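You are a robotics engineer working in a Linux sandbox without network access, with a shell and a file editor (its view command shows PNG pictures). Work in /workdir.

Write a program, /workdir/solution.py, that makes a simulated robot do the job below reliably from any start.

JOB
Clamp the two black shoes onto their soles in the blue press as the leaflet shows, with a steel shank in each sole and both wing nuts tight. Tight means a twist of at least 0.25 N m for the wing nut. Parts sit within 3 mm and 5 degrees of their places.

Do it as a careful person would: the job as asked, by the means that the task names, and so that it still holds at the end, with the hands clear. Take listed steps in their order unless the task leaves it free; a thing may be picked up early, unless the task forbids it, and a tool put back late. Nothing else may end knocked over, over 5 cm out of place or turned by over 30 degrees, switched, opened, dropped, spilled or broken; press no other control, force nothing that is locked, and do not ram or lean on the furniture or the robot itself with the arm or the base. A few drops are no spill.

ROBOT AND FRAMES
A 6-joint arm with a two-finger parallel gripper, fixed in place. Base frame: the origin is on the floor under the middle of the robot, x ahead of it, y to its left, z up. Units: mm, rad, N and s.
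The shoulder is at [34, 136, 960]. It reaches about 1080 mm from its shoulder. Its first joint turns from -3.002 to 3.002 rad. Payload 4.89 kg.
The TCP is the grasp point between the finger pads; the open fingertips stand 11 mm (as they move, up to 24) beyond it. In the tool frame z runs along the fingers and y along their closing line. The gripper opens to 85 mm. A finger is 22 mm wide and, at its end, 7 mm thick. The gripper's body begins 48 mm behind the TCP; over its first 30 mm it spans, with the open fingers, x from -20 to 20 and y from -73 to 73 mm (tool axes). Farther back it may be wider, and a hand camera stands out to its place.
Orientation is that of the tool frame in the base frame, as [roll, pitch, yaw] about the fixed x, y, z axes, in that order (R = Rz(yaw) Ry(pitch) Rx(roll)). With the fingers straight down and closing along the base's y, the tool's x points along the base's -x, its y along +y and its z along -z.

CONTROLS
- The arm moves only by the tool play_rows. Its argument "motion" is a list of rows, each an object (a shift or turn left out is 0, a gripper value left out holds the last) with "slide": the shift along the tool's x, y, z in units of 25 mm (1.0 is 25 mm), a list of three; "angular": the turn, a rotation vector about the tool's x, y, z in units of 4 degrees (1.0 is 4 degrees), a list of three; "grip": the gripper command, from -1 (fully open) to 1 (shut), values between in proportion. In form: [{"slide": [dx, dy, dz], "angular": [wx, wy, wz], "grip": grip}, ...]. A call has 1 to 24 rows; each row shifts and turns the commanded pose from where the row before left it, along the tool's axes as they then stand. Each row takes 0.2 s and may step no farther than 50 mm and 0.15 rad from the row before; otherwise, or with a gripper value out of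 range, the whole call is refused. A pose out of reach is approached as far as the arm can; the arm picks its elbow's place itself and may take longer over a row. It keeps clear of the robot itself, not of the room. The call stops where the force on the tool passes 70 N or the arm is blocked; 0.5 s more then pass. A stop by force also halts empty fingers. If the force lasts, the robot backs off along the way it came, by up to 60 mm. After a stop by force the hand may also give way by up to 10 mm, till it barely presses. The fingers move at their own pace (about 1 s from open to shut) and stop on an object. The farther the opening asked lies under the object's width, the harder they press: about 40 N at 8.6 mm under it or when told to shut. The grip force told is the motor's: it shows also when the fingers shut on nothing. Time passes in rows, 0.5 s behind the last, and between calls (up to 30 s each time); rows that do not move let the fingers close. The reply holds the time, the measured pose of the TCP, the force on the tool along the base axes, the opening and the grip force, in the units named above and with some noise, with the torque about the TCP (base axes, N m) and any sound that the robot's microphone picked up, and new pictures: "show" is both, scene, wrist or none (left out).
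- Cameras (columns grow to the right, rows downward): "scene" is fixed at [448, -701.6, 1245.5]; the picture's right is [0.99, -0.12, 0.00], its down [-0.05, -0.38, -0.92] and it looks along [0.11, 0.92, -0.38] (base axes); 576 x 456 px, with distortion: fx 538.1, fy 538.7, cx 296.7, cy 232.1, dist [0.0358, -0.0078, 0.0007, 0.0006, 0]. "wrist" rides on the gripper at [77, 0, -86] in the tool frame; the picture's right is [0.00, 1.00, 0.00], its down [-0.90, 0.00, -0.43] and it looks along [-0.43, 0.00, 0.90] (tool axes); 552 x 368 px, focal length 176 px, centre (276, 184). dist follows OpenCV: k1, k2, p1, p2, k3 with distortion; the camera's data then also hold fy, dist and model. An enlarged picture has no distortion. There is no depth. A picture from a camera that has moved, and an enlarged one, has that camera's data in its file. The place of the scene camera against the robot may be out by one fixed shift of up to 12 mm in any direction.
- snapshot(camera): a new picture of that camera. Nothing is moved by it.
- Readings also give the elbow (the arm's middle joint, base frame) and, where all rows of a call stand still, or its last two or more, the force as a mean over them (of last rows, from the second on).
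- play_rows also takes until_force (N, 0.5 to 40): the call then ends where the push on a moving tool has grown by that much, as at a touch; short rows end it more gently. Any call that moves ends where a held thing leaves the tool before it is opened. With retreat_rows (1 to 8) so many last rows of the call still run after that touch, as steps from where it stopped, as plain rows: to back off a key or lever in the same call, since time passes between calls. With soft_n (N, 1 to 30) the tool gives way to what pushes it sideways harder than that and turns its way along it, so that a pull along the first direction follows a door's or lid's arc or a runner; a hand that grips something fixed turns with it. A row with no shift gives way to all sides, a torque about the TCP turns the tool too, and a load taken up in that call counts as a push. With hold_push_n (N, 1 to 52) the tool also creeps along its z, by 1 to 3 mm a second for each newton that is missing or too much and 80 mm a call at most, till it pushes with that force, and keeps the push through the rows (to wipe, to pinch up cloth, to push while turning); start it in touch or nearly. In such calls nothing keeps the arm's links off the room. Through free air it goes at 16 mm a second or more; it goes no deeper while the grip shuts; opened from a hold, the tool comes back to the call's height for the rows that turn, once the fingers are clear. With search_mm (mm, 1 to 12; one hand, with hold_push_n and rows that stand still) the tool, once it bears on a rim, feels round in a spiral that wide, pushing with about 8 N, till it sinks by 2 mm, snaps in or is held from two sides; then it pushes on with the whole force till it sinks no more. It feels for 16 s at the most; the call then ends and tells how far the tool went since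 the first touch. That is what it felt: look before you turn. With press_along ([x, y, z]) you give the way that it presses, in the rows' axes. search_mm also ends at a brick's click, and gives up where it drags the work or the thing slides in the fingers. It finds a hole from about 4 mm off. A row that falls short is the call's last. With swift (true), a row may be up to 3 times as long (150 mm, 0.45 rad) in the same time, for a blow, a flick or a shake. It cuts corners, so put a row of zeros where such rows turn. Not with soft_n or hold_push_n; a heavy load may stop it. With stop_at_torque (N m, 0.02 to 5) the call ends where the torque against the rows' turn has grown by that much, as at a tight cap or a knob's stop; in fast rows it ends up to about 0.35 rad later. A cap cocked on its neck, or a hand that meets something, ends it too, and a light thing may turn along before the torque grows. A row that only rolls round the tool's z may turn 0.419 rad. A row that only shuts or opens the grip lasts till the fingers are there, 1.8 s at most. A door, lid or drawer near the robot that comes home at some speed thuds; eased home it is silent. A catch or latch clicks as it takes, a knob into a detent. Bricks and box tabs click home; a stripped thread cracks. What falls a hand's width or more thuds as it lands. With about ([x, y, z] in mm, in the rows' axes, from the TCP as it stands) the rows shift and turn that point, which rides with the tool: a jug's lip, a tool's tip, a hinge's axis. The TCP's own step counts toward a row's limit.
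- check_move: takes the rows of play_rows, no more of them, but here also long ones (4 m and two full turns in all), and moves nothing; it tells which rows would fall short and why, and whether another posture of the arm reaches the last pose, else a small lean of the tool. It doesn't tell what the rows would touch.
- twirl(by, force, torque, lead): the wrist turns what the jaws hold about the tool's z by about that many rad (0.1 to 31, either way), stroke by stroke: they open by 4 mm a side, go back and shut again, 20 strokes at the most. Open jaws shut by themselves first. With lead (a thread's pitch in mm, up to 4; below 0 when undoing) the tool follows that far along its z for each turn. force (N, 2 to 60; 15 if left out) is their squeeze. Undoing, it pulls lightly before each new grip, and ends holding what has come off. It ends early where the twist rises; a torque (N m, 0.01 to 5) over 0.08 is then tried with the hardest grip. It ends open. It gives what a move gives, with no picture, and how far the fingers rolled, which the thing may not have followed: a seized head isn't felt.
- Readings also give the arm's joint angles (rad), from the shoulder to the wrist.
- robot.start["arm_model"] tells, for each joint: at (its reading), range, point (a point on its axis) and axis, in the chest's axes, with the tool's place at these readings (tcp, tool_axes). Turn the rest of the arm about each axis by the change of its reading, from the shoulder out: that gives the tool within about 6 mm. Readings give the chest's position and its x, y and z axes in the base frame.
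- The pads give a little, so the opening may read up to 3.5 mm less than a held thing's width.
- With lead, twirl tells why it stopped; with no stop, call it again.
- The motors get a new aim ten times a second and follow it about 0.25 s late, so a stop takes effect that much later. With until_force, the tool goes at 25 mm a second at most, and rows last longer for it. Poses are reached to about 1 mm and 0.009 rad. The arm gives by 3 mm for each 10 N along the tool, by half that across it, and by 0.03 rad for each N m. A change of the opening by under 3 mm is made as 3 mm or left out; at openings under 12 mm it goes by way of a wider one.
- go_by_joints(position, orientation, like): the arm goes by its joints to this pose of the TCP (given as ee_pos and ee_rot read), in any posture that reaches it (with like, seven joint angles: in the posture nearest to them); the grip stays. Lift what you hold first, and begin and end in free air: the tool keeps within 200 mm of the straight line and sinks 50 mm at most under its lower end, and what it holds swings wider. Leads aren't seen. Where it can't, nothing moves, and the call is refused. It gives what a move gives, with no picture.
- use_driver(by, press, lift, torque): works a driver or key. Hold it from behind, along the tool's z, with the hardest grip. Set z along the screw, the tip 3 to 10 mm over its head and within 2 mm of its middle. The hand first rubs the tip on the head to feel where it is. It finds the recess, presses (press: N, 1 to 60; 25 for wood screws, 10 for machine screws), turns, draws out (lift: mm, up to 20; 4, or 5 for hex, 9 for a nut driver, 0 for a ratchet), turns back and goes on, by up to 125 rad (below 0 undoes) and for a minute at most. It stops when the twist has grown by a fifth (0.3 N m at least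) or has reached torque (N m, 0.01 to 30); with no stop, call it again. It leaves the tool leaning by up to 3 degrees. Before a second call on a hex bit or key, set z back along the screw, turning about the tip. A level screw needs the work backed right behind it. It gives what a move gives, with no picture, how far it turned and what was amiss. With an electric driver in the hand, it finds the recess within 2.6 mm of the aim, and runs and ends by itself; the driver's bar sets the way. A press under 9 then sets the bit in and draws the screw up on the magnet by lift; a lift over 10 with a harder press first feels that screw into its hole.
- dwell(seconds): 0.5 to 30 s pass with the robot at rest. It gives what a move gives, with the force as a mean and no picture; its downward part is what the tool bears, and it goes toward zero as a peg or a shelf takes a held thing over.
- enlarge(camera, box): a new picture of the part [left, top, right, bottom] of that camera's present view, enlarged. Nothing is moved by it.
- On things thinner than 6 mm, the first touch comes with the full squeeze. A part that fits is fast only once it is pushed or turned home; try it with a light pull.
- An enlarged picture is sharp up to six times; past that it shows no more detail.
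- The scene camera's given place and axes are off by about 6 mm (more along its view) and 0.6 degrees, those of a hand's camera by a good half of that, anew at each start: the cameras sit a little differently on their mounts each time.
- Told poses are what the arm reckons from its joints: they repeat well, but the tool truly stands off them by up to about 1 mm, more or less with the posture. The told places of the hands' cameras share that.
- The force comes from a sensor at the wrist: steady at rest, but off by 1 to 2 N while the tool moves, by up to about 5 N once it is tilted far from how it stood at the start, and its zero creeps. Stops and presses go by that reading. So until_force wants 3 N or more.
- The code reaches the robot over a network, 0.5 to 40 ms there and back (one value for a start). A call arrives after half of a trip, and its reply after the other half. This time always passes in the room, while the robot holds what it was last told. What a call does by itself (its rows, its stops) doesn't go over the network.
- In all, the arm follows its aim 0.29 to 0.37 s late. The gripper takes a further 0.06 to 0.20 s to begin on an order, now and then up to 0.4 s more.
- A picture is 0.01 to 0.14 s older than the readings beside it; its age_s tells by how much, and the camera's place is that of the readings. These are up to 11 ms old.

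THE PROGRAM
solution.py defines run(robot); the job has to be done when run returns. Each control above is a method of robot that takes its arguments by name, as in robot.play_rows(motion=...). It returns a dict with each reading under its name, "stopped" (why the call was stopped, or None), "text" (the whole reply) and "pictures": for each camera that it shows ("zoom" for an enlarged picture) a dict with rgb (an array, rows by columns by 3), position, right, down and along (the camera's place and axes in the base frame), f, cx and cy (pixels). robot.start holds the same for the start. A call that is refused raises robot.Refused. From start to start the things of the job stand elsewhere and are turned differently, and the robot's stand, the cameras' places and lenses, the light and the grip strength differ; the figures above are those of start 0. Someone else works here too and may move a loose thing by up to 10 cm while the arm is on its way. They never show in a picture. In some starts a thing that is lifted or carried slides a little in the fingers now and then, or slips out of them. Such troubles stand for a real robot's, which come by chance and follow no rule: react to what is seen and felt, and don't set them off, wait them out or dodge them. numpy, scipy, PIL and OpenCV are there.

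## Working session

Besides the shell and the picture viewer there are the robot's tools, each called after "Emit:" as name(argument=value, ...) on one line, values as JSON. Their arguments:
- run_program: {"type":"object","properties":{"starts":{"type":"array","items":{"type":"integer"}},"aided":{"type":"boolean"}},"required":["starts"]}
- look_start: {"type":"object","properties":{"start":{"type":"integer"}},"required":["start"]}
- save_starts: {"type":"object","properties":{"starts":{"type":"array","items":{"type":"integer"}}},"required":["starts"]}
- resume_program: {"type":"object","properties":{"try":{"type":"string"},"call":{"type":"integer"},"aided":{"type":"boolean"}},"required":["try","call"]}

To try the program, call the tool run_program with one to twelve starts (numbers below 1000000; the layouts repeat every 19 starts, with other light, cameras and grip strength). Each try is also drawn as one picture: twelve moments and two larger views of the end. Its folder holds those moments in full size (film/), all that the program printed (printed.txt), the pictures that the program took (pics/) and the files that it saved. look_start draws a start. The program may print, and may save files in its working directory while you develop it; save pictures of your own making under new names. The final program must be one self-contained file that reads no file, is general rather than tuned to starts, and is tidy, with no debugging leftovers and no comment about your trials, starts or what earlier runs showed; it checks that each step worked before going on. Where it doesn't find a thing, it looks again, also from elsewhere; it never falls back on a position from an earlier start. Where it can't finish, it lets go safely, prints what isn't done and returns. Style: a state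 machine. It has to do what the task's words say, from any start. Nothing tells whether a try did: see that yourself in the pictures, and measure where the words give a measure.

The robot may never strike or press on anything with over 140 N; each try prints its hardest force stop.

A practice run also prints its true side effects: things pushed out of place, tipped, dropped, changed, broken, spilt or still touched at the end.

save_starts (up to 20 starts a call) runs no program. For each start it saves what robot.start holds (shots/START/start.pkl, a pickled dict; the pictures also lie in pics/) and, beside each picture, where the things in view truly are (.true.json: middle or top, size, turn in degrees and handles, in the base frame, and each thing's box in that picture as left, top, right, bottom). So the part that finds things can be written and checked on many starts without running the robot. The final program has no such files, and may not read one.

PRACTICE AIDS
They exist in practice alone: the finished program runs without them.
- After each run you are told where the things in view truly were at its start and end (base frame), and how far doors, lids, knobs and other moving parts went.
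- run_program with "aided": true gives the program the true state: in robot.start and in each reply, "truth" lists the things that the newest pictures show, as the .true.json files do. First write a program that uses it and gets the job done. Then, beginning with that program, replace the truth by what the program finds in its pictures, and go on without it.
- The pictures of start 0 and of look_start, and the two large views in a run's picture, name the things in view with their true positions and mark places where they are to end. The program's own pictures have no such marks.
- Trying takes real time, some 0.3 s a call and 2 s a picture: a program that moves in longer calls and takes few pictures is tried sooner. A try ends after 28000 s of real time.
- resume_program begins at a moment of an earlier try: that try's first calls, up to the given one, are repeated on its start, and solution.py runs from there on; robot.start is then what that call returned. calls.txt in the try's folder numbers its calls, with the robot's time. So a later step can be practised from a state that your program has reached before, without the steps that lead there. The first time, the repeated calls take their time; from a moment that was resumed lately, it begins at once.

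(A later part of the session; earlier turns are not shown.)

```bash
cd /workdir; cat src/h_worker.py
```

```text
# ---------------------------------------------------------------- handling

CLEAR_OF_WINGS = 58
# The twist in N m that is aimed at, and the least that is taken for tight.
TIGHT_TORQUE, LEAST_TORQUE = 0.5, 0.35


class Worker:
    """Looks at things, takes them, sets them down and turns the wing nuts."""

    def __init__(self, robot):
        self.robot, self.arm = robot, Arm(robot)
        self.planner = Planner(self.arm)
        self.things = self.planner.things
        self.lens = robot.start["pictures"]["wrist"]
        self.home = self.arm.pose
        self.mount = inv(self.home) @ told_pose(self.lens)
        self.white = (0.0, 0.0)
        self.held = self.in_hand = self.grasp = self.taken_at = self.taken_width = None

    # ---- looking

    def picture(self, box):
        self.arm.rest()
        return self.robot.enlarge(camera="wrist", box=[int(edge) for edge in box])["pictures"]["zoom"]

    def look(self, box):
        picture = self.picture(box)
        fingers = fingers_shape(round(max(0, self.arm.opening - 3 * bool(self.held))))
        return View(picture, self.arm.pose @ self.mount, self.white, [(fingers, self.arm.pose)])

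    def look_at(self, shape, pose, margin=15.0):
        """A view that frames the shape at that pose."""
        size = np.array(self.lens["rgb"].shape[1::-1])
        points = apply(inv(self.arm.pose @ self.mount) @ pose, shape.points)
        scale = self.lens["f"] / np.maximum(points[:, 2:], 20)
        low = np.clip(((points[:, :2] - margin) * scale).min(axis=0) + size / 2, 0, size)
        high = np.clip(((points[:, :2] + margin) * scale).max(axis=0) + size / 2, 0, size)
        extent = size * max(0.25, *((high - low) / size))
        corner = np.clip((low + high - extent) / 2, 0, size - extent)
        return self.look([*corner, *(corner + extent)])

    def find_bench(self):
        """Finds the press, makes it the origin, and calibrates the hand's camera on it."""
        arm = self.arm
        arm.set_frame(shift(z=BENCH_HEIGHT))
        pictures = [self.robot.snapshot(camera=camera)["pictures"][camera] for camera in ("scene", "wrist")]
        views = [View(picture, inv(arm.frame) @ told_pose(picture)) for picture in pictures]
        press, score = best_fit(find_press(view, (-300, -700), (1100, 1100)) for view in views)
        print("press", score)
        if score < SEEN_AGAIN:
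            raise Retry("the press is not in sight")
        arm.set_frame(arm.frame @ flat(*press[:2, 3], 0, yaw_of(press)))
        self.move(shift(z=max(0, 320 - arm.aim[2, 3])) @ arm.aim, opening=FULL_OPENING)
        pictures, tools = [], []
        for pose in (hand(-10, 0, 300), hand(-10, 0, 300, -90), hand(-10, 0, 300, 90), hand(0, 0, 200)):
            self.move(hand(-10, 0, 300), pose)
            pictures.append(self.picture([110, 30, 442, 251]))
            tools.append(arm.pose)
        press, score = find_press(View(pictures[0], tools[0] @ self.mount), (-200, -200), (200, 200))
        print("press", score)
        if score < SEEN_AGAIN:
            raise Retry("the press is not where it seemed to be")
        mount, press, score = calibrate(pictures, tools, self.mount, press)
        print("press", score)
        if score < SEEN_AGAIN:
            raise Retry("the pictures of the press do not agree")
        self.mount = mount
        view = View(pictures[0], inv(press) @ tools[0] @ self.mount)
        footprints = np.linspace([[-90, y, PAD_TOP] for y in (SOLE_Y, -SOLE_Y)], [[30, y, PAD_TOP] for y in (SOLE_Y, -SOLE_Y)], 20)
        self.white = np.median(tint_of(sample(view.levels, view.project(footprints))), axis=(0, 1))
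        arm.set_frame(arm.frame @ press)

    def step_aside(self, count):
        """Moves the hand to another place beside the one it started at, to look from there."""
        self.arm.set_frame(np.eye(4))
        self.move(turn(EZ, 8 * (count % 3 + 1) * (-1) ** count) @ self.home)

    def look_from(self, station):
        self.travel(self.planner.within_reach(station), FULL_OPENING)
        return self.look([96, 0, 456, 240])

    def survey(self, things, line, levels):
        """Looks for the things all along the bench. Doubtful finds are noted for a closer look."""
        views = [self.look_from(hand(line, y, 275)) for y in range(-450, 451, 150)]
        for thing in things:
            others = self.planner.obstacles(thing)
            under_saddles = [flat(*at[:2, 3], 0, yaw_of(at)) for shape, at in others if shape is SADDLE.shape]
            thing.pose, score = thing.kind.search(views, others, levels, under_saddles if thing.kind is REST else ())
            if score < max(SEEN, thing.kind.sure) or levels:
                thing.lose(thing.pose)

    def look_for(self, thing, levels):
        """Looks for a lost thing near its hint, first widely and then closely."""
        hint, thing.hint, others = thing.hint, None, self.planner.obstacles(thing)
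        x, y = np.clip(hint[:2, 3], [-60, -400], [130, 390])
        views = [self.look_from(hand(x, y + aside, 260)) for aside in (-70, 70)]
        below = [shift(z=-fall) @ hint for fall in np.arange(0, hint[2, 3] + 10, 10)]
        pose, score = thing.kind.search(views, others, levels, below)
        if pose is not None:
            x, y = np.clip(pose[:2, 3] + [30, 0], [-60, -410], [130, 400])
            views = []
            for aside in (60, -60):
                self.travel(self.planner.within_reach(hand(x, y + aside, 200)))
                views.append(self.look_at(thing.shape, pose, 30))
            pose, score = thing.kind.search(views, others, levels, [pose])
        thing.pose = pose if score > thing.kind.sure else None

    def measure(self, thing, views, rough=False):
        others, pose = self.planner.obstacles(thing), thing.pose
        if rough and thing.kind is NUT and tilt_of(pose) < 45:
            pose, _ = best_fit(NUT.fit(pose @ turn(EZ, yaw), views, others, 3) for yaw in range(-84, 90, 12))
        if rough:
            pose, _ = thing.kind.polish(pose, views, others)
        pose, score = thing.kind.settle(pose, views, others)
        if score < SEEN_AGAIN:
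            thing.lose(thing.pose)
            raise Retry(f"the {thing.name} is not where it should be")
        thing.pose = pose

    def has_slid(self, just_taken=False):
        """Measures how the held thing sits in the fingers, and tells whether that has changed."""
        self.check_hold()
        thing = self.held
        view = self.look_at(thing.shape, self.arm.pose @ self.in_hand)
        self.check_hold()
        tool, others = self.arm.pose, self.planner.obstacles(thing)
        shape = thing.shape.narrowed(self.arm.opening / SOLE_WAIST) if thing.name == "sole" else thing.shape
        if thing.kind in STEEL:
            shape = copy.copy(shape).painted(shape.skin)
        before, pads = tool @ self.in_hand, tool @ shift(z=fingertip(self.arm.opening) - 6)

        def swung(pitches):
            return best_fit(align(shape, pads @ turn(EY, pitch) @ inv(pads) @ before, [view],
                                  np.r_[3, 0.7, 3, np.radians([0.3, 5, 1])], 5, others, pads) for pitch in pitches)

        same, same_score = align(shape, before, [view], np.r_[0, 0.7, 0, np.radians([0, 0, 1])], 1.5, others, pads)
        slid, slid_score = swung((0, 5, -5))
        if slid_score < SEEN:
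            slid, slid_score = swung(range(-60, 61, 5))
        marks = view.edges_of(shape, same, others)[0][:, 0]
        rays = [apply(pose, marks) - view.eye for pose in (same, slid)]
        seen_shift = np.linalg.norm(np.cross(unit(rays[0]), rays[1]), axis=1).max(initial=0)
        changed = seen_shift > 0.7 and slid_score > same_score + 0.08 + 0.004 * seen_shift
        if changed or just_taken:
            self.in_hand = inv(tool) @ (slid if changed else same)
        self.debug = (same_score, slid_score, seen_shift, inv(pads) @ slid @ inv(same) @ pads)
        return changed

    def check_hold(self):
        arm, thing = self.arm, self.held
        if thing is None or arm.opening > 2.5 and abs(arm.opening - self.taken_width) < 6:
            return
        if arm.opening <= 2.5 or thing.kind is WASHER:
            self.held = None
            thing.lose(arm.pose @ self.in_hand)
            raise Dropped(f"the {thing.name} has slipped out of the fingers")
        self.taken_width = arm.opening
        self.in_hand = inv(arm.pose) @ shift(z=-25) @ arm.pose @ self.in_hand
        raise Retry(f"the {thing.name} has nearly slipped out of the fingers")

    # ---- moving

    def travel(self, goal, opening=None, **options):
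        """Goes to the goal by a clear way. The fingers narrow before it and widen after it."""
        arm = self.arm
        if opening is not None and opening < arm.opening - 3:
            arm.grip(opening)
        cargo = [(fingers_shape(round(arm.opening)), np.eye(4))]
        if self.held:
            cargo.append((self.held.shape, self.in_hand))
        way = self.planner.way(goal, cargo, self.planner.obstacles(self.held))
        self.move(*way, step=25 if self.held else 45, **options)
        if opening is not None and opening > arm.opening + 3:
            arm.grip(opening)

    def move(self, *poses, **options):
        stopped = self.arm.move(*poses, **options)
        if stopped:
            self.arm.rest()
            self.check_hold()
            raise Retry(f"the arm stopped: {stopped}")

    def hover(self, goal, points):
        """Comes down to the goal until the points, in the tool frame, truly stand over their places."""
        for allowed in np.linspace(0.2, 0.5, 8) * (1 + np.ptp(points, axis=0).max() / 400):
            self.move(nudged(goal, np.r_[1, 1, 4, [0.012] * 3]), goal, goal)
            if np.linalg.norm((apply(self.arm.pose, points) - apply(goal, points))[:, :2], axis=1).max() < allowed:
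                break

    def look_aside(self, thing):
        """A view of the thing from its side, which shows its height and how it leans."""
        across = 130 * unit(np.cross(thing.pose[:3, 0], EZ) if thing.shape.ball[1] > 30 else EY)
        x, y, z = min((thing.pose[:3, 3] + across, thing.pose[:3, 3] - across), key=lambda spot: np.hypot(spot[0] + 99, spot[1]))
        station = hand(*np.clip([x + 40, y], [-100, -470], [100, 460]), max(z + 80, 130 if abs(y) > 230 else 185))
        self.travel(self.planner.within_reach(station), FULL_OPENING)
        return self.look_at(thing.shape, thing.pose, 25)

    def inspect(self, thing):
        """Measures a thing from above and from its side."""
        x, y, z = thing.pose[:3, 3]
        if np.linalg.norm(apply(inv(self.arm.aim), [x, y, z]) - 90 * EZ) > 95:
            self.travel(self.planner.within_reach(hand(min(x, 120), np.clip(y, -470, 460), max(z + 80, 185))), FULL_OPENING)
        self.measure(thing, [self.look_at(thing.shape, thing.pose), self.look_aside(thing)], rough=True)

    def tell_ends(self, saddle):
        """Finds which end of an upright saddle has the leg, which does not show from above."""
        views, others = [self.look_aside(saddle)], self.planner.obstacles(saddle)
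        saddle.pose, _ = SADDLE.polish(saddle.pose, views, others, [turn(EZ, 180)])
        self.measure(saddle, views)

    def take(self, thing, grasp):
        arm, planned = self.arm, thing.pose
        if thing.kind is SADDLE and tilt_of(planned) < 45:
            self.tell_ends(thing)
        above = planned @ grasp.pose @ shift(z=-STAND_OFF)
        cramped = clearance([(fingers_shape(FULL_OPENING), above)], self.planner.obstacles(), 6) < 6
        self.travel(above, grasp.opening if cramped else FULL_OPENING)
        views = [self.look_at(thing.shape, planned)]
        self.measure(thing, views, rough=True)
        if thing.kind.offset(planned, thing.pose) > 5:
            raise Retry(f"the {thing.name} lies otherwise than expected")
        arm.grip(grasp.opening)
        self.move(thing.pose @ grasp.pose @ shift(z=-25), step=5, until_force=10)
        views.append(self.look_at(thing.shape, thing.pose))
        self.measure(thing, views)
        goal = thing.pose @ grasp.pose
        arm.move(goal @ shift(z=-22), goal @ shift(z=grasp.dig), step=3, until_force=6)
        if (inv(goal) @ arm.pose)[2, 3] < -2.5:
            thing.lose(thing.pose)
            raise Retry(f"something is in the way to the {thing.name}")
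        views.append(self.look_at(thing.shape, thing.pose))
        self.measure(thing, views)
        arm.grip(0)
        if not 0.75 * grasp.width - 1 < arm.opening < grasp.width + 5:
            arm.grip(grasp.opening)
            raise Retry(f"the fingers missed the {thing.name}")
        self.held, self.grasp, self.taken_at, self.taken_width = thing, grasp, arm.pose, arm.opening
        self.in_hand = inv(arm.pose) @ thing.pose
        self.in_hand = shift(y=-(self.in_hand @ grasp.pose @ shift(z=fingertip(grasp.width)))[1, 3]) @ self.in_hand
        self.move(shift(z=30) @ arm.aim, step=8)
        self.has_slid(just_taken=True)

    def set_down(self, target, goal):
        """Carries the held thing to the goal and lowers it home."""
        arm, thing = self.arm, self.held
        marks = thing.shape.bounds if target.marks is None else target.marks

        def tool_at(height):
            tool = shift(z=height) @ goal @ inv(self.in_hand)
            if apart(tool, goal @ self.grasp.pose)[1] > 15:
                raise Retry(f"the {thing.name} has swung round in the fingers")
            return tool

        def height():
            return np.mean(apply(arm.pose @ self.in_hand, marks) - apply(goal, marks), axis=0)[2] - target.drop

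        self.travel(tool_at(target.entry + 30))
        self.has_slid()
        for _ in range(5):
            self.move(tool_at(target.entry + 25), tool_at(target.entry + 7), step=5, until_force=10)
            self.hover(tool_at(target.entry + 3), apply(self.in_hand, marks))
            if self.has_slid():
                continue
            arm.move(shift(z=(target.drop or -3) - target.entry - 3) @ arm.aim, step=2, until_force=7)
            if height() > 2.5 and target.tight:
                arm.move(shift(z=-height() - 1) @ arm.aim, step=1, until_force=8)
            if height() > 2.5 and target.tight:
                arm.play([{}] * 4, arm.aim, hold_push_n=8, search_mm=4, press_along=(-arm.aim[2, :3]).tolist())
            if abs(arm.opening - self.taken_width) > 6:
                thing.lose(goal)
                self.let_go()
                raise Dropped(f"the {thing.name} has left the fingers at its place")
            if height() < (2.5 if target.tight else 7):
                return
            self.move(shift(z=target.entry + 5 - height()) @ arm.aim, step=5)
        raise Retry(f"the {thing.name} does not go home")

    def lay_down(self, tool, **options):
        """Carries the held thing, however it may hang, to above that tool pose and lowers it until it touches."""
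        hangs = max(0, -apply(tool @ self.in_hand, self.held.shape.points)[:, 2].min())
        self.travel(shift(z=25 + hangs) @ tool, **options)
        self.arm.move(shift(z=-1) @ tool, step=3, until_force=7)
        self.check_hold()

    def nudge(self, shank, home):
        """Wipes a shank's raised end off the edge of the recess with the shut fingers."""
        arm, end = self.arm, np.copysign(shank.shape.bounds[1, 0] + 11, shank.pose[2, 0])
        height = PAD_TOP + SOLE_FLOOR + fingertip(0)
        start = hand(*apply(shank.pose, [1.1 * end, 0, 0])[:2], height)
        self.travel(shift(z=20) @ start, 0)
        arm.move(shift(z=-2) @ start, step=2, until_force=4)
        arm.move(shift(*apply(home, [0.98 * end, 0, 0])[:2] - start[:2, 3]) @ arm.aim, step=1, until_force=8)
        self.move(shift(z=STAND_OFF) @ arm.aim, step=20)

    def free_hand(self):
        """Puts back or lets go what the hand holds, and draws the hand clear."""
        arm = self.arm
        arm.rest()
        self.check_hold()
        if self.held:
            self.put_back()
            return
        if arm.reading["finger_force"] > 5 and arm.opening > 2.5:
            arm.grip(arm.opening + 10)
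        if clearance([(fingers_shape(round(arm.opening)), arm.aim)], self.planner.obstacles(), 20) < 20:
            arm.move(arm.aim @ shift(z=-30), step=8)
        arm.move(shift(z=max(0, 200 - arm.aim[2, 3])) @ arm.aim, step=20)

    def put_back(self):
        """Lowers the held thing where it was taken or, failing that, where the hand is, and lets it go."""
        arm, thing = self.arm, self.held
        try:
            self.lay_down(self.taken_at, until_force=15)
        except Dropped:
            raise
        except Retry:
            arm.move(shift(z=25 - arm.aim[2, 3]) @ arm.aim, step=4, until_force=7)
        thing.lose(arm.pose @ inv(self.taken_at) @ thing.pose)
        self.let_go()

    def let_go(self, opening=0):
        """Opens the fingers and draws them back. A sole that clings to one is pressed down and let go anew."""
        arm, thing, tool = self.arm, self.held, self.arm.aim
        opening = max(opening, self.grasp.opening, arm.opening + 5)
        for last_try in (False, False, True):
            for width in np.arange(opening, self.grasp.width + 3, -11)[::-1]:
                arm.grip(width)
            self.held = None
            self.move(tool @ shift(z=-25), step=8)
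            self.move(tool @ shift(z=-STAND_OFF), step=20)
            if last_try or thing.name != "sole" or not self.came_along(thing, tool):
                return
            arm.move(tool @ shift(z=5), step=4, until_force=7)
            arm.grip(0)

    def came_along(self, thing, left_at):
        """Whether the thing shows at one of the fingers rather than where the hand left it."""
        tool, play = self.arm.pose, (self.arm.opening - self.taken_width) / 2
        views, others = [self.look_at(thing.shape, tool @ self.in_hand)], self.planner.obstacles(thing)
        stayed, *came = (thing.kind.polish(carrier @ self.in_hand, views, others, wobble=4)[1]
                         for carrier in (left_at, tool @ shift(y=play), tool @ shift(y=-play)))
        return max(came) > max(stayed, SEEN_AGAIN)

    # ---- wing nuts

    def twist(self, seat, degrees, step, **options):
        """Turns the hand clockwise down the stud's thread. Returns why it stopped early, or None."""
        arm = self.arm
        angles = np.linspace(0, degrees, int(np.ceil(degrees / step)) + 1)[1:25]
        poses = [seat @ flat(0, 0, -THREAD_PITCH * angle / 360, -angle) @ inv(seat) @ arm.aim for angle in angles]
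        return arm.play(rows_through(arm.aim, poses), poses[-1], **options)

    def stroke(self, nut, seat, **options):
        """Turns the gripped nut on as far as the wrist goes. Returns whether it met resistance."""
        before = heading_of(self.arm.pose)
        stopped = self.twist(seat, before + 90, 8, stop_at_torque=0.22, **options)
        turned = (before - heading_of(self.arm.pose) + 45) % 360 - 45
        nut.pose = flat(*seat[:2, 3], nut.pose[2, 3] - THREAD_PITCH * turned / 360, yaw_of(nut.pose) - turned)
        return bool(stopped) and "torque" in stopped

    def start_thread(self, nut, seat):
        """Gives the held nut its first turn on the stud's tip, under a light push."""
        nut.pose, self.held = self.arm.pose @ self.in_hand, None
        self.stroke(nut, seat, hold_push_n=5)

    def grip_nut(self, nut, seat):
        """Takes a nut on its stud by the hub, with the wrist wound back as far as the wings allow."""
        arm, height = self.arm, max(nut.pose[2, 3], seat[2, 3]) + 2.5 + fingertip(HUB_WIDTH)
        tool = hand(*seat[:2, 3], height, 20 + wrap(yaw_of(nut.pose) - HUB_FLAT - 20, 180))
        if apart(arm.aim, tool)[0] > 10:
            self.travel(shift(z=40) @ tool, CLEAR_OF_WINGS)
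            self.move(tool, step=5, until_force=8)
        else:
            arm.grip(CLEAR_OF_WINGS)
            middle = (heading_of(arm.aim) + heading_of(tool)) / 2
            self.move(hand(*tool[:3, 3], middle), tool)
        arm.rest()
        zero = arm.torque[2]
        arm.grip(0)
        if not 16 < arm.opening < 28:
            raise Retry("the fingers missed the wing nut")
        return zero

    def run_down(self, nut, seat):
        """Turns the nut down its stud until it bears."""
        for options in [{"hold_push_n": 5}] + [{}] * 18:
            self.grip_nut(nut, seat)
            if self.stroke(nut, seat, **options):
                break
        self.leave_nut(nut)
        if nut.pose[2, 3] > seat[2, 3] + 3:
            raise Retry("the wing nut stands too high")

    def tighten(self, nut, seat):
        """Turns the nut on in small steps. Returns the steady twist that it bore."""
        arm, borne = self.arm, 0.0
        zero = self.grip_nut(nut, seat)
        for _ in range(50):
            self.twist(seat, 3, 3)
            arm.rest()
            borne = arm.torque[2] - zero
            if borne > TIGHT_TORQUE:
                break
        self.leave_nut(nut)
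        return borne

    def leave_nut(self, nut):
        """Lets go of a nut on its stud and sees how it stands."""
        self.arm.grip(CLEAR_OF_WINGS)
        self.move(shift(z=40) @ self.arm.aim, step=15)
        self.measure(nut, [self.look_at(nut.shape, nut.pose)], rough=True)
```

```bash
cd /workdir; cat src/i_job.py; cat tools/hook.py
```

```text
# ---------------------------------------------------------------- the job

SIDES = {1: "left ", -1: "right ", 0: ""}
# The leaflet's steps, each a kind of thing and the side of the press that it goes to.
STEPS = [(SOLES[1], 1), (SOLES[-1], -1), (SHANK, 1), (SHANK, -1), (SHOES[1], 1), (SHOES[-1], -1),
         (SADDLE, 1), (SADDLE, -1), (BEAM, 0), (WASHER, 1), (WASHER, -1), (NUT, 1), (NUT, -1)]
SURVEY_LINES = (55, 125, -20)
MOST_TROUBLES, MOST_ERRANDS = 15, 12

State = enum.Enum("State", "CALIBRATE SURVEY SEARCH CHOOSE FETCH PLACE CHECK NUDGE THREAD RUN_DOWN TIGHTEN "
                           "RECOVER FINISH DONE")


def sits_well(kind, miss):
    """Whether a thing that misses its target by this pose needs no more moving."""
    aside, above = np.linalg.norm(miss[:2, 3]), miss[2, 3]
    if kind is NUT:
        return aside < 4 and abs(above + 5) < 9 and tilt_of(miss) < 12
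    if kind is WASHER:
        return aside < 2.5 and abs(above) < 2.5 and tilt_of(miss) < 10
    rise = np.max(np.abs(miss[2, :2]) * np.ptp(kind.shape.bounds, axis=0)[:2])
    level = rise < (1.6 if kind is SHANK else 6) and miss[2, 2] > 0
    straight = abs(yaw_of(miss)) < (1.6 if kind is SADDLE else 3.5)
    return level and straight and np.hypot(aside, above) < 2.2


class Job:
    """The state machine. Each state is a method that returns the next state."""

    def __init__(self, robot):
        self.robot, self.worker = robot, Worker(robot)
        self.arm, self.planner, self.things = self.worker.arm, self.worker.planner, self.worker.things
        self.placed, self.snug, self.tight = {}, set(), set()
        self.handled = []
        self.errand = self.step = None
        self.calibrated = False
        self.progress = self.troubles = self.surveys = self.errands = 0

    def run(self):
        state = State.CALIBRATE
        while state is not State.DONE:
            try:
                state = getattr(self, state.name.lower())()
            except (Retry, self.robot.Refused) as trouble:
                print(f"{state.name}: {trouble}")
                self.note(trouble, state)
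                state = State.RECOVER if self.troubles < MOST_TROUBLES else State.FINISH

    def note(self, trouble, state):
        """Counts the trouble against the step and the grasp. A fall casts doubt on the uppermost parts."""
        self.troubles += 1
        if isinstance(trouble, Dropped):
            for sides in ((1, 0), (-1, 0)):
                self.handled += [thing for (_, side), thing in self.placed.items() if side in sides][-1:]
        elif state in (State.FETCH, State.PLACE):
            self.planner.failures[self.errand.grasp] += 1

    # ---- states

    def calibrate(self):
        self.worker.find_bench()
        self.calibrated = True
        return State.SURVEY

    def survey(self):
        """Looks for the missing things all along the bench, each time from another line."""
        missing = [thing for thing in self.things if thing.pose is None]
        line = SURVEY_LINES[self.surveys]
        self.surveys += 1
        self.worker.survey(missing, line, self.levels() if missing != self.things else ())
        return State.SEARCH

    def search(self):
        for thing in self.things:
            if thing.hint is not None:
                self.worker.look_for(thing, self.levels())
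        return State.CHECK

    def choose(self):
        """Plans the leaflet's next step, or an errand that makes it possible."""
        if self.slack_nuts():
            return State.RUN_DOWN
        step = next((step for step in STEPS if step not in self.placed), None)
        if step is None:
            return State.TIGHTEN
        target, (kind, _) = self.target_of(*step), step
        spare = sorted((thing for thing in self.loose() if thing.kind is kind),
                       key=lambda thing: apart(thing.pose, target.poses[0])[0])
        if spare and sits_well(kind, target.miss(spare[0])):
            self.finish_step(step, spare[0])
            return State.CHOOSE
        missing = any(thing.kind is kind and thing.pose is None for thing in self.things)
        if missing and self.surveys < len(SURVEY_LINES):
            return State.SURVEY
        self.errands += 1
        if not spare or self.errands > MOST_ERRANDS:
            return State.FINISH
        thing, miss = spare[0], target.miss(spare[0])
        if kind is SHANK and np.all(np.abs(miss[:3, 3]) < [12, 1.5, 3]) and self.errands % 3:
            self.errand = Errand(thing, None, target, thing.pose @ inv(miss), thing.pose @ inv(miss), 0)
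            return State.NUDGE
        self.errand = self.plan(thing, target)
        self.step = step if self.errand.target is target else None
        return State.FETCH

    def fetch(self):
        self.handled.append(self.errand.thing)
        self.worker.take(self.errand.thing, self.errand.grasp)
        return State.PLACE

    def place(self):
        errand = self.errand
        if errand.target.makeshift:
            self.worker.lay_down(errand.goal @ errand.grasp.pose)
        else:
            self.worker.set_down(errand.target, errand.goal)
        if self.step and errand.thing.kind is NUT:
            return State.THREAD
        errand.thing.pose = errand.outcome
        self.worker.let_go(errand.target.opening)
        return State.CHECK

    def check(self):
        """Measures how the things that were handled or may have been hit lie now."""
        while self.handled:
            thing = self.handled.pop()
            if thing.pose is not None and thing not in self.handled:
                self.worker.inspect(thing)
        return State.CHOOSE

    def nudge(self):
        self.handled.append(self.errand.thing)
        self.worker.nudge(self.errand.thing, self.errand.goal)
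        return State.CHECK

    def thread(self):
        self.worker.start_thread(self.errand.thing, self.seat(self.step[1]))
        self.finish_step(self.step, self.errand.thing)
        return State.RUN_DOWN

    def run_down(self):
        for side in self.slack_nuts():
            self.handled = [self.placed[NUT, side]]
            self.worker.run_down(self.placed[NUT, side], self.seat(side))
            self.handled = []
            self.snug.add(side)
        return State.CHOOSE

    def tighten(self):
        """Tightens the nuts in turn, and the first once more, which the second may have eased."""
        for side in (-1, 1, -1):
            self.handled = [self.placed[NUT, side]]
            self.tight.discard(side)
            borne = self.worker.tighten(self.placed[NUT, side], self.seat(side))
            print(f"the {SIDES[side]}wing nut bears {borne:.2f} N m")
            if borne < LEAST_TORQUE:
                self.snug.discard(side)
                raise Retry("a wing nut is not tight")
            self.tight.add(side)
        return State.FINISH

    def recover(self):
        """Frees the hand. What was being handled no longer counts as placed until it is seen to be."""
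        if not self.calibrated:
            self.worker.step_aside(self.troubles)
            return State.CALIBRATE
        self.placed = {step: thing for step, thing in self.placed.items() if thing not in self.handled}
        self.worker.free_hand()
        return State.SEARCH

    def finish(self):
        with contextlib.suppress(Retry, self.robot.Refused):
            self.worker.free_hand()
        self.arm.move(shift(z=max(0, 300 - self.arm.aim[2, 3])) @ self.arm.aim)
        undone = [f"the {SIDES[side]}{kind.name} is not in place" for kind, side in STEPS if (kind, side) not in self.placed]
        undone += [f"the {SIDES[side]}wing nut is not tight" for side in (1, -1) if side not in self.tight]
        print("Not done: " + "; ".join(undone) if undone else "Done.")
        return State.DONE

    # ---- what goes where

    def finish_step(self, step, thing):
        self.placed[step] = thing
        if len(self.placed) > self.progress:
            self.progress = len(self.placed)
            self.troubles = self.surveys = self.errands = 0
            self.planner.failures.clear()

    def slack_nuts(self):
        return [side for kind, side in self.placed if kind is NUT and side not in self.snug]

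    def loose(self):
        return [thing for thing in self.things if thing.pose is not None and thing not in self.placed.values()]

    def levels(self):
        """The heights of the surfaces on which a fallen thing may lie."""
        return (0, PAD_TOP - 2, BEAM_TOP) if self.progress > STEPS.index((BEAM, 0)) else (0, PAD_TOP - 2)

    def seat(self, side):
        return shift(STUD_X, side * STUD_Y, BEAM_TOP + 2)

    def target_of(self, kind, side):
        if kind.name == "sole":
            return Target([shift(0, side * SOLE_Y, PAD_TOP)], GUIDE_HEIGHT)
        if kind is SHANK or kind.name == "shoe":
            sole = self.placed[SOLES[side], side].pose
            sole = flat(*sole[:2, 3], PAD_TOP, yaw_of(sole))
            if kind is SHANK:
                return Target(kind.twins(sole @ shift(*RECESS * [1, side, 1])), 2, drop=5)
            return Target([sole @ shift(z=SOLE_FLOOR)], 7)
        if kind is SADDLE:
            hole = apply(self.placed[SHOES[side], side].pose, LAST_HOLE)
            return Target([shift(*hole - [SADDLE_PIN_X, 0, SADDLE_BAR_Z])], 18,
                          marks=[[SADDLE_PIN_X, 0, 0]], tight=True)
        if kind is BEAM:
            return Target(kind.twins(flat(STUD_X, 0, BEAM_TOP - 9, 90)), STUD_TOP - COLLAR_TOP, tight=True)
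        if kind is WASHER:
            return Target(kind.twins(self.seat(side) @ shift(z=-2)), 17, drop=5, marks=[[0, 0, 0]], tight=True)
        on_tip = flat(STUD_X, side * STUD_Y, STUD_TOP - 5, 90 + HUB_FLAT)
        return Target(kind.twins(on_tip), 5, marks=[[0, 0, 0]], tight=True, headings=(0, 180))

    def rolled_onto_rest(self, thing):
        """A target from which a saddle or the beam, held on its side, rights itself on a free rest."""
        half_width, bottom = thing.shape.bounds[1, 1], SADDLE_BAR_Z if thing.kind is SADDLE else thing.shape.bounds[0, 2]
        rests = [rest for rest in self.loose() if rest.kind is REST]
        poses, outcomes = [], []
        for rest, yaw, x, side in itertools.product(rests, (0, 180), (0, 9), (1, -1)):
            edge = shift(0, side * half_width, bottom)
            upright = rest.pose @ flat(0, 0, REST_TOP - bottom, yaw) @ shift(x)
            rolled = upright @ edge @ turn(EX, -45 * side) @ inv(edge)
            if clearance([(thing.shape, rolled), (thing.shape, upright)], self.planner.obstacles(thing, rest), 4) >= 4:
                poses.append(rolled)
                outcomes.append(upright)
        return Target(poses, opening=70, outcomes=outcomes)

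    def plan(self, thing, target):
        """The errand that brings the thing to the target, or one that rights it or clears the way for it."""
        planner, loose = self.planner, self.loose()
        tilt, side = tilt_of(thing.pose), np.sign(thing.pose[2, 1])
        postures = [[thing.kind.resting(thing.pose)] * 2]
        if tilt > 150:
            postures = [[grounded(thing.shape, turn(EX, sign * roll)) for roll in (130, 90)] for sign in (1, -1)]
        if tilt > 45 and thing.kind in (SADDLE, BEAM):
            target = self.rolled_onto_rest(thing)
        elif 45 < tilt <= 150:
            postures = [[grounded(thing.shape, turn(EX, side * roll)) for roll in (37, 0)]]

        def clearings(place):
            for other in planner.neighbours(thing, 60):
                if other in loose and planner.errand(thing, place, without=other):
                    yield planner.errand(other, planner.parking(other))

        def options():
            for load in planner.loads_on(thing):
                if load in loose:
                    yield planner.errand(load, planner.parking(load))
            yield planner.errand(thing, target)
            yield from (errand for errand in clearings(target) if errand and errand.cost < MAKESHIFT)
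            for aslant, posture in postures:
                yield planner.stopover(thing, target, aslant, posture)
            yield from clearings(target)
            aside = planner.parking(thing)
            yield planner.errand(thing, aside)
            yield from clearings(aside)

        errand = next(filter(None, options()), None)
        if errand is None:
            thing.lose(thing.pose)
            raise Retry(f"the {thing.name} cannot be taken as it lies")
        return errand


def run(robot):
    Job(robot).run()


# ---- development hooks
import pickle,time,os,traceback,sys
np.set_printoptions(precision=1,suppress=True,linewidth=200)
_f=open('log.txt','w');_t0=time.process_time();_V=[];_F=[];_W=[None];_depth=[0];_truth=[None];_calls=[0]
import builtins
def L(*a): builtins.print(f'{_calls[0]:3d}',*a,file=_f,flush=True)
def p6(T): return None if T is None else ' '.join(f'{x:.1f}' for x in np.r_[T[:3,3],Rotation.from_matrix(T[:3,:3]).as_euler('xyz',degrees=True)])
def tp6(T): return p6(T@turn(EY,180))
_KEY={'sole':'gum','shoe':'black','saddle':'press saddle'}
def terr(shape,T):
    k=[k for k in ON_BENCH if k.shape is shape]
    if not _truth[0] or not k or T is None: return ''
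    k=k[0];F=_W[0].arm.frame;c=apply(T,shape.bounds.mean(0))
    tr=[(c-apply(inv(F),t['centre']),wrap(yaw_of(F@T)-t['yaw'],k.period or 1e-3),t['tilt']) for t in _truth[0] if _KEY.get(k.name,k.name) in t['name'] and 'tilt' in t]
    if not tr: return ''
    e=min(tr,key=lambda e:np.linalg.norm(e[0]));return f'| err {e[0]} {e[1]:.1f} tilt {e[2]}'
_seen={}
def _changes(truth):
    w=_W[0];F=inv(w.arm.frame)
    for t in truth:
        if 'centre' not in t: continue
        old=_seen.setdefault(t['name'],[]);c=np.array(t['centre'],float)
        if any(np.linalg.norm(c-o)<3 for o in old): continue
        old.append(c)
        if _calls[0]>36 and not (w.held and _KEY.get(w.held.name,w.held.name) in t['name']): L('  NEWPOS',t['name'],apply(F,c),round(wrap(t.get('yaw',0)+yaw_of(F))),t.get('tilt'))
CHAOS={};DRILL=[];_J=[None];_n=[0]
_chaos=[False];_dropped=collections.Counter()
_tr=Worker.travel
def _travel(w,*a,**k):
    j=_J[0]
    if w.held and not k and (DRILL and j.step or _dropped[w.held]<1 and _rng.random()<CHAOS.get(w.held.name,0)): _chaos[0]=True;_dropped[w.held]+=1;_n[0]+=1
    try: return _tr(w,*a,**k)
    finally: _chaos[0]=False
Worker.travel=_travel
_ch,_fin,_to,_ALL=Job.choose,Job.finish,Job.target_of,list(STEPS)
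def _choose(j):
    _J[0]=j
    if DRILL:
        if _n[0]>=DRILL[0][1]+1: return _finish(j,'passed')
        if getattr(j,'_n',0)!=_n[0]: j._n=_n[0];j.troubles=j.surveys=j.errands=0;j.planner.failures.clear()
        s=_ALL[DRILL[0][0]];STEPS.remove(s);STEPS.insert(0,s)
        if j.troubles>7 or j.surveys>1: return State.FINISH
    return _ch(j)
def _finish(j,how='FAILED'):
    if DRILL:
        print('the drill',DRILL.pop(0),how,_n[0]);_n[0]=0;j.troubles=j.surveys=j.errands=0
        if DRILL: return State.RECOVER
    return _fin(j)
def _target_of(j,*a):
    if not DRILL: return _to(j,*a)
    old=j.placed;j.placed={}
    for st in _ALL[:2]+_ALL[4:6]: t=Thing(st[0]);t.pose=_to(j,*st).poses[0];j.placed[st]=t
    try: return _to(j,*a)
    finally: j.placed=old
_pl=Job.place
def _place(j):
    if DRILL and j.step and _n[0]>=DRILL[0][1]: _n[0]+=1;j.step=None;j.worker.put_back();return State.SEARCH
    return _pl(j)
Job.choose,Job.finish,Job.target_of,Job.place=_choose,_finish,_target_of,_place
_lf=Worker.look_for
def _look_for(w,th,*a):
    h=th.hint;_lf(w,th,*a);F=inv(w.arm.frame)
    tr=[(apply(F,t['centre']),t) for t in _truth[0] or [] if _KEY.get(th.name,th.name) in t['name'] and 'tilt' in t]
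    c,t=min(tr,key=lambda x:np.linalg.norm((x[0]-h[:3,3])[:2]),default=(None,None))
    L('SOUGHT',th.name,h[:3,3].round().astype(int),'true',None if t is None else (c.round().astype(int).tolist(),t['tilt']),'NOT FOUND' if th.pose is None else f'found {tilt_of(th.pose):.0f} '+terr(th.shape,th.pose).split('tilt')[0])
Worker.look_for=_look_for
class Spy:
    def __init__(s,r):
        global _rng;_rng=np.random.default_rng(int(np.sum(r.start['pictures']['wrist']['rgb'],dtype=np.int64)));s.r=r;s.start=r.start;s.Refused=r.Refused
    def __getattr__(s,n):
        def call(**k):
            drop=n=='play_rows' and _chaos[0]
            if drop:
                _chaos[0]=False;rows=k['motion'];i=_rng.integers(len(rows) if _rng.random()<.25 else min(8,len(rows)));rows=[dict(x) for x in rows[:min(i+2,14)]];i=min(i,len(rows)-1)
                rows[i]['grip']=grip_value(_W[0].arm.opening+25);k=dict(motion=rows+[{}]*7+[{'grip':1},{}])
            r=getattr(s.r,n)(**k);_calls[0]+=1
            if drop: r['stopped']='CHAOS: the held thing left the tool'
            if r.get('truth'):
                _truth[0]=r['truth'];_changes(r['truth'])
            m=k.get('motion',[])
            if 'ee_pos' in r and _W[0] and (r['stopped'] or len(k)>1 or n!='play_rows' or (m and list(m[0])==['grip'])):
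                a=_W[0].arm;old=a.reading;a.reading=r
                L('  ',n[:4],{x:y for x,y in k.items() if x!='motion'} or '',tp6(a.pose),'w',r['width'],'ff',r['finger_force'],'F',a.force,'M',np.round(a.torque,2).tolist(),(r['stopped'] or '').replace('the force on the tool changed by','dF')[:90],
                  *[l for l in r['text'].split('\n') if l.split(':')[0] not in s.start and not l.startswith(('mean force','stopped','joints allow'))])
                a.reading=old
            return r
        return call
def _wrap(c,n,after):
    f=getattr(c,n)
    def g(*a,**k):
        _depth[0]+=1
        try: r=f(*a,**k)
        finally: _depth[0]-=1
        if _depth[0]==0: after(n,r,*a,**k)
        return r
    setattr(c,n,g)
def _fit(n,r,shape,name,views):
    ids=[getattr(v,'id',-1) for v in views]
    if r[0] is not None: _F.append((name,[k.shape for k in ON_BENCH].index(shape) if name!='press' else -1,r[0],ids))
    if n!='fit' and (n!='polish' or r[1]<.6): L(f'  #{len(_F)-1}',n,name,'v',ids[-1:],p6(r[0]),f's={r[1]:.2f}',terr(shape,r[0]))
for _nm in ('fit','polish','settle'): _wrap(Kind,_nm,lambda n,r,k,pose,views,*a,**kw:_fit(n,r,k.shape,k.name,views))
_wrap(Kind,'search',lambda n,r,k,views,*a,**kw:_fit(n,r,k.shape,k.name,views))
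_look=Worker.look
def _l(w,*a,**k):
    v=_look(w,*a,**k);v.id=len(_V)
    _V.append(dict(png=cv2.imencode('.png',v.rgb.astype(np.uint8))[1],f=v.focal,c=v.centre+.5,pose=v.pose,white=v.white,tool=w.arm.pose,w=w.arm.opening,things=[t.pose for t in w.things],truth=_truth[0],frame=w.arm.frame,mount=w.mount,call=_calls[0],in_hand=w.in_hand));return v
Worker.look=_l
_mh=Worker.has_slid
def _m(w,*a,**k):
    th=w.held;_depth[0]+=1
    try: r=_mh(w,*a,**k)
    finally: _depth[0]-=1
    class v: id=len(_V)-1
    d=w.debug
    _fit(('SLID ' if r else 'held ')+f'{d[1]:.2f} {d[2]:.1f} ['+p6(d[3])+']',(w.arm.pose@w.in_hand,d[0]),th.shape,th.kind.name,[v]);return r
Worker.has_slid=_m
_tk=Worker.take
def _t(w,thing,grasp,*a,**k):
    L('TAKE',thing.kind.name,p6(thing.pose),'tool',tp6(thing.pose@grasp.pose),'w',grasp.width,f'cpu {time.process_time()-_t0:.0f}');return _tk(w,thing,grasp,*a,**k)
Worker.take=_t
_wi=Worker.__init__
def _i(w,r): _wi(w,r);_W[0]=w
Worker.__init__=_i
_ri=Retry.__init__
def _r(s,*a): L('RETRY',*a);_ri(s,*a)
Retry.__init__=_r
for _s in State:
    if hasattr(Job,_s.name.lower()):
        def _g(j,f=getattr(Job,_s.name.lower()),n=_s.name):
            L('==',n,f'cpu {time.process_time()-_t0:.0f}',(p6(j.errand.goal)+' tool '+tp6(j.errand.goal@j.errand.grasp.pose)) if n=='PLACE' else '');return f(j)
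        setattr(Job,_s.name.lower(),_g)
_print=print;_P=[]
def print(*a): L('PRINT',*a);_P.append(' '.join(map(str,a)))
_run=run
def run(robot):
    try: _run(Spy(robot))
    except Exception: L(traceback.format_exc());print(traceback.format_exc()[-100:])
    L(f'cpu {time.process_time()-_t0:.0f}');_print(len(_P),_P[-1][:100])
    pickle.dump((_V,_F),open('views.pkl','wb'))
```

```bash
cd /workdir; cat tools/dev.py | head -80; cat tools/sv.py | head -40; cat tools/tr.sh tools/lg.sh tools/mk.sh tools/ed.py
```

```text
import glob,pickle,json,sys,time
from PIL import Image
sys.path.insert(0,'/workdir/tools')
from mont import mont
for f in sorted(glob.glob('/workdir/src/*.py')): exec(compile(open(f).read(),f,'exec'))
np.set_printoptions(precision=2,suppress=True,linewidth=200)
def p6(T): return np.r_[T[:3,3],Rotation.from_matrix(T[:3,:3]).as_euler('xyz',degrees=True)]
def loadpics(d):
    out=[]
    for f in sorted(glob.glob(d+'/pics/*zoom.png')):
        p=json.load(open(f[:-3]+'json'));p['rgb']=np.array(Image.open(f).convert('RGB'));out.append(p)
    return out
def overlay(view,items,scale=1.5,crop=True,size=None,gamma=.75,others=()):
    P=[view.project(apply(T,view.edges_of(S,T,others)[0][:,0])) for S,T in items]
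    P=np.concatenate(P) if P else np.zeros((0,2))
    lo,hi=np.zeros(2),view.size.astype(float)
    if crop and len(P): lo=np.maximum(P.min(0)-15,0);hi=np.minimum(P.max(0)+15,view.size)
    if size: scale=min(size[0]/(hi-lo)[0],size[1]/(hi-lo)[1])
    M=np.array([[scale,0,-lo[0]*scale],[0,scale,-lo[1]*scale]])
    im=cv2.warpAffine((255*(view.rgb/255)**gamma).astype(np.uint8),M,tuple(((hi-lo)*scale).astype(int)),flags=cv2.INTER_CUBIC)
    for p in (P-lo)*scale: cv2.circle(im,tuple(np.round(p*4).astype(int)),3,(0,255,0),-1,cv2.LINE_AA,2)
    return im
def show(ims,cols=1,out='/workdir/v/a.png'): mont([Image.fromarray(i) for i in ims],out,cols)
def gridview(view,T,xr,yr,z,s,grid=10,axes=(0,1,2)):
    xs=np.arange(xr[0],xr[1],1/s);ys=np.arange(yr[1],yr[0],-1/s)
    X,Y=np.meshgrid(xs,ys);P=np.zeros(X.shape+(3,));P[...,axes[0]]=X;P[...,axes[1]]=Y;P[...,axes[2]]=z
    im=np.clip(sample(view.rgb,view.project(apply(T,P)),cv2.INTER_CUBIC),0,255)
    if not grid: return im
    im=(255*(im/255.)**.75).astype(np.uint8)
    for x in range(int(np.ceil(xr[0]/grid))*grid,xr[1],grid):
        for y in range(int(np.ceil(yr[0]/grid))*grid,yr[1],grid):
            c=(int(round((x-xr[0])*s)),int(round((yr[1]-y)*s)));cv2.circle(im,c,1 if x and y else 2,(0,255,255),-1)
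        if x%(2*grid)==0: cv2.putText(im,str(x),(int((x-xr[0])*s)-8,10),0,.35,(255,0,0))
    for y in range(int(np.ceil(yr[0]/grid))*grid,yr[1],grid):
        cv2.putText(im,str(y),(0,int((yr[1]-y)*s)+3),0,.35,(255,0,0))
    return im
def fitshape(build,x0,sig,views,reach=(3,2,1,1),kin=0.3,others=()):
    """build(x)->list of polylines/edges array (N,4,3) of fixed N + Shape for visibility"""
    x0=np.array(x0,float);n=len(x0);x=np.r_[x0,np.zeros(3*len(views))];x0=x.copy();sig=np.r_[np.broadcast_to(sig,n),[kin]*3*len(views)]
    for r in reach:
      for it in range(3):
        global along
        old=along;counts=[]
        def rec(a,b,s):
            p=old(a,b,s);counts.append(len(p));return p
        along=rec;S=build(x[:n]);var=[]
        for k in range(n):
            itc=iter(counts)
            def rep(a,b,s):
                c=next(itc);return a+(b-a)*((np.arange(c)+.5)/c)[:,None]
            along=rep;xx=x[:n].copy();xx[k]+=1e-3*sig[k];var.append(build(xx).points)
        along=old
        A=[];B=[];W=[]
        for i,v in enumerate(views):
            e,_=v.edges_of(S,np.eye(4),others)
            if len(e)<3: continue
            key={p.tobytes():j for j,p in enumerate(S.points)};idx=[key[p.tobytes()] for p in e[:,0]]
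            px,nr=v.trace(e,inv(v.pose));sc=v.focal/np.linalg.norm(e[:,0].mean(0)-v.eye);w=max(.8,r*sc/2)
            o,s,cr=v.crossings(px,nr,2.5*w);ww=cr*np.sqrt(s)*np.exp(-.5*(o/w)**2);j=ww.argmax(1);o=o[np.arange(len(j)),j];ww=ww.max(1);ww=ww/(ww+.3)
            J=np.zeros((len(e),len(x)))
            for k in range(n): J[:,k]=1e3*((v.project(var[k][idx])-px)*nr).sum(1)
            for k in range(3): J[:,n+3*i+k]=((v.project(e[:,0]+np.eye(3)[k]*kin)-px)*nr).sum(1)
            A.append(J);B.append(o);W.append(ww)
        A,B,W=map(np.concatenate,(A,B,W))
        st=np.linalg.solve((A.T*W)@A+np.eye(len(x))*2,A.T@(W*B)-2*(x-x0)/sig)*sig
        x+=st
        for i,v in enumerate(views): v.pose[:3,3]-=st[n+3*i:n+3*i+3]
    print('rms px',np.sqrt((W*B*B).sum()/W.sum()),'w',W.mean(),'kin',np.abs(x[n:]).max())
    return x[:n]
def getv(*names):
    V=pickle.load(open('/workdir/views.pkl','rb'));return [View(V[n][0],inv(V[n][1])@told_pose(V[n][0])@V[n][2]) for n in names]
def logs():
    out={}
    for f in glob.glob('/workdir/runs/00[89]_*/log.pkl')+glob.glob('/workdir/runs/010_*/log.pkl'): out[int(f.split('start')[1].split('/')[0])]=f
    return dict(sorted(out.items()))
def load(d):
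    d=glob.glob(f'/workdir/runs/{d}*')[0] if not d.startswith('runs') else d
    return pickle.load(open(d+'/views.pkl','rb'))
def mkview(v): return View(dict(rgb=cv2.imdecode(v['png'],1),f=v['f'],cx=v['c'][0],cy=v['c'][1]),v['pose'].copy(),v['white'],[(fingers_shape(round(v['w'])),v['tool'])])
def planner_at(run,vi):
# sv.py RUN cols width items..   item: N (fit number), vN (plain view), N:V (fit N drawn in view V), aV (all things in view V)
exec(open('/workdir/tools/dev.py').read())
V,F=load(sys.argv[1]);cols=int(sys.argv[2]);w=int(sys.argv[3]);ims=[]
for a in sys.argv[4:]:
    if a[0]=='v': vi=int(a[1:]);it=[]
    elif a[0]=='a': vi=int(a[1:]);it=[(k.shape,T) for k,T in zip(ON_BENCH,V[vi]['things']) if T is not None]
    else:
        n,si,T,ids=F[int(a.split(':')[0])];vi=int(a.split(':')[1]) if ':' in a else ids[-1];it=[(ON_BENCH[si].shape if si>=0 else PRESS,T)]
    im=overlay(mkview(V[vi]),it,w/552,crop=False);cv2.putText(im,a,(3,12),0,.45,(255,255,0));ims.append(im)
show(ims,cols)
# tr.sh RUNNUMBER : the troubles of each start
for d in /workdir/runs/$1*; do echo -n "${d##*start}: "; grep -E "SOUGHT|RETRY|Error|PRINT (the|Not|Done)|thud|crack" $d/log.txt | grep -v 'has slipped' | sed -E 's/ RETRY//; s/ SOUGHT//; s/\| err//; s/ the (left|right) wing nut bears//; s/ N m//; s/^( ?[0-9]+) .*(thud|crack).*/\1 \2/; s/ PRINT//; s/; the commanded.*//; s/ the / /g' | tr -s ' ' | cut -c1-100 | awk '{k=$0; sub(/^ ?[0-9]+/,"",k); if(k!=p) printf "%s;",$0; else printf "+"; p=k}'; echo; done
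# lg.sh RUN [from to]  : overview, or all lines of these calls
f=$(ls -d /workdir/runs/$1* | head -1)/log.txt
if [ -z "$2" ]; then grep -E "TAKE|SOUGHT|RETRY|SLID|NEWPOS|Error|PRINT (the|Not|Done)" $f | grep -vE "NEWPOS.*(flap|last|rest|board|leaflet)" | sed -E 's/ tool .*//; s/TAKE ([a-z ]+) (-?[0-9]+)\.[0-9] (-?[0-9]+)\.[0-9] (-?[0-9]+).*/TAKE \1 \2 \3 \4/; s/ v \[.*s=/ s=/; s/; the commanded.*//' | cut -c1-120 | tr -s ' ' | tr '\n' ';'; echo
else awk -v a=$2 -v b=$3 '$1>=a && $1<=b' $f | sed -E "s/\{'until_force': ([0-9]+)\}/uf\1/; s/stopped in row ([0-9]+): dF.*/STOP\1/; s/-0\.0\b/0/g" | tr -s ' ' | cut -c1-${4:-150}; fi
cd /workdir; cat src/*.py tools/hook.py > solution.py; echo "$1" >> solution.py; cd /tmp && python3 - <<'E'
import ast,builtins,pickle
src=open('/workdir/solution.py').read();G={};exec(src,G)
import symtable
def walk(t):
    for s in t.get_symbols():
        if s.is_global() and s.is_referenced() and s.get_name() not in G and not hasattr(builtins,s.get_name()) and t.get_name()!='top': print('UNDEFINED',s.get_name(),t.get_name())
    for c in t.get_children(): walk(c)
walk(symtable.symtable(src,'s','exec'))
class R:
    start=pickle.load(open('/workdir/shots/0/start.pkl','rb'));Refused=KeyError
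    def snapshot(s,camera): return s.start
    def play_rows(s,**k): raise SystemExit('smoke ok')
G['run'](R())
E
import glob
def sub(f,a,b,n=1):
    f=glob.glob(f'/workdir/src/{f}_*.py')[0] if len(f)==1 else f
    s=open(f).read();assert a in s,(f,a);open(f,'w').write(s.replace(a,b,n))
def between(f,a,b,new):
    f=glob.glob(f'/workdir/src/{f}_*.py')[0] if len(f)==1 else f
    s=open(f).read();i=s.index(a);j=s.index(b,i+1) if b else len(s);open(f,'w').write(s[:i]+new+s[j:])
```

```bash
cd /workdir; grep -h -B3 "RETRY the .* slipped out" runs/03[0-3]_*/log.txt | grep -E "left the tool|slipped|leav" | cut -c1-170 | head -50
```

```text
954    play  -19.1 118.3 197.6 -1.1 -7.6 -69.7 w 0.0 ff 28.2 F [ 1.3 -0.7  0.5] M [0.13, 0.17, -0.05] stopped in row 5: the held thing left the tool; the commanded pose i
955 RETRY the washer has slipped out of the fingers
125    play  -95.4 328.9 105.3 -0.1 -0.3 79.4 w 0.0 ff 15.5 F [-0.3  0.1 -0.7] M [0.0, -0.04, -0.01] stopped in row 5: the held thing left the tool; the commanded pose is
126 RETRY the shank has slipped out of the fingers
537    play  12.7 -48.2 157.1 -0.0 0.0 0.7 w 0.0 ff 15.9 F [-0.1 -0.4 -0.5] M [0.05, 0.01, -0.02] stopped in row 4: the held thing left the tool; the commanded pose is no
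538 RETRY the saddle has slipped out of the fingers
334    play  24.1 406.4 149.1 -0.1 0.1 150.9 w 0.0 ff 25.1 F [-0.2 -0.4  0.1] M [0.04, -0.02, 0.03] stopped in row 6: the held thing left the tool; the commanded pose is 
335 RETRY the saddle has slipped out of the fingers
339    play  60.0 -275.2 158.4 -0.2 27.8 -0.3 w 12.3 ff 1.4 F [ 1.1  0.4 -0.3] M [-0.05, 0.18, 0.02] stopped in row 8: the held thing left the tool; the commanded pose is
340 RETRY the shoe has slipped out of the fingers
196    play {'until_force': 10} -59.9 -54.0 58.2 0.1 -0.0 0.2 w 0.0 ff 19.5 F [-0.4 -0.4 -0. ] M [0.04, -0.04, -0.02] stopped in row 6: the held thing left the tool; the 
197 RETRY the shank has slipped out of the fingers
493 RETRY the washer has nearly slipped out of the fingers
228    play  58.7 366.5 66.0 0.4 28.0 0.7 w 41.2 ff 12.8 F [ 0.2 -0.8 -0.5] M [0.08, 0.14, -0.07] stopped in row 4: the held thing left the tool; the commanded pose is no
229 RETRY the shoe has nearly slipped out of the fingers
 51    play  96.2 326.4 119.0 -0.1 0.1 32.9 w 0.0 ff 33.0 F [ 0.1  0.6 -0.5] M [-0.08, 0.01, 0.0] stopped in row 6: the held thing left the tool; the commanded pose is no
 52 RETRY the wing nut has slipped out of the fingers
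260    play  45.7 281.7 169.3 0.2 -28.3 0.8 w 3.1 ff 1.8 F [-1.6  3.   1.1] M [-0.4, -0.12, -0.22] stopped in row 10: the held thing left the tool; the commanded pose is 
261 RETRY the shoe has slipped out of the fingers
308    play  78.4 299.1 151.9 0.1 28.1 -0.9 w 4.7 ff 1.0 F [ 1.4 -1.1  1.4] M [0.15, 0.11, -0.11] stopped in row 5: the held thing left the tool; the commanded pose is no
309 RETRY the shoe has slipped out of the fingers
463    play  104.9 -462.8 97.4 -2.8 1.3 -157.8 w 0.0 ff 31.3 F [-0.   0.8  0.2] M [-0.13, -0.0, -0.03] stopped in row 5: the held thing left the tool; the commanded pose 
464 RETRY the saddle has slipped out of the fingers
594    play  -16.6 42.7 208.6 0.1 0.4 -65.2 w 0.0 ff 32.0 F [0.6 0.7 0.3] M [-0.11, 0.09, -0.02] stopped in row 15: the held thing left the tool; the commanded pose is no
595 RETRY the beam has slipped out of the fingers
289    play  31.8 -359.2 116.9 0.0 28.0 -2.1 w 0.0 ff 19.8 F [-1.   0.4 -0.3] M [-0.11, -0.11, 0.01] stopped in row 4: the held thing left the tool; the commanded pose is
290 RETRY the shoe has slipped out of the fingers
413    play  123.3 -484.9 114.0 -18.7 -1.5 -7.6 w 0.0 ff 23.2 F [-1.3 -0.4  0.3] M [0.04, -0.17, 0.04] stopped in row 6: the held thing left the tool; the commanded pose 
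414 RETRY the saddle has slipped out of the fingers
513    play  -41.8 175.9 58.0 -0.1 -14.9 0.1 w 0.0 ff 10.8 F [0.3 0.8 1.3] M [-0.13, 0.08, -0.04] stopped in row 4: the held thing left the tool; the commanded pose is no
514 RETRY the beam has slipped out of the fingers
674 RETRY the washer has slipped out of the fingers
```

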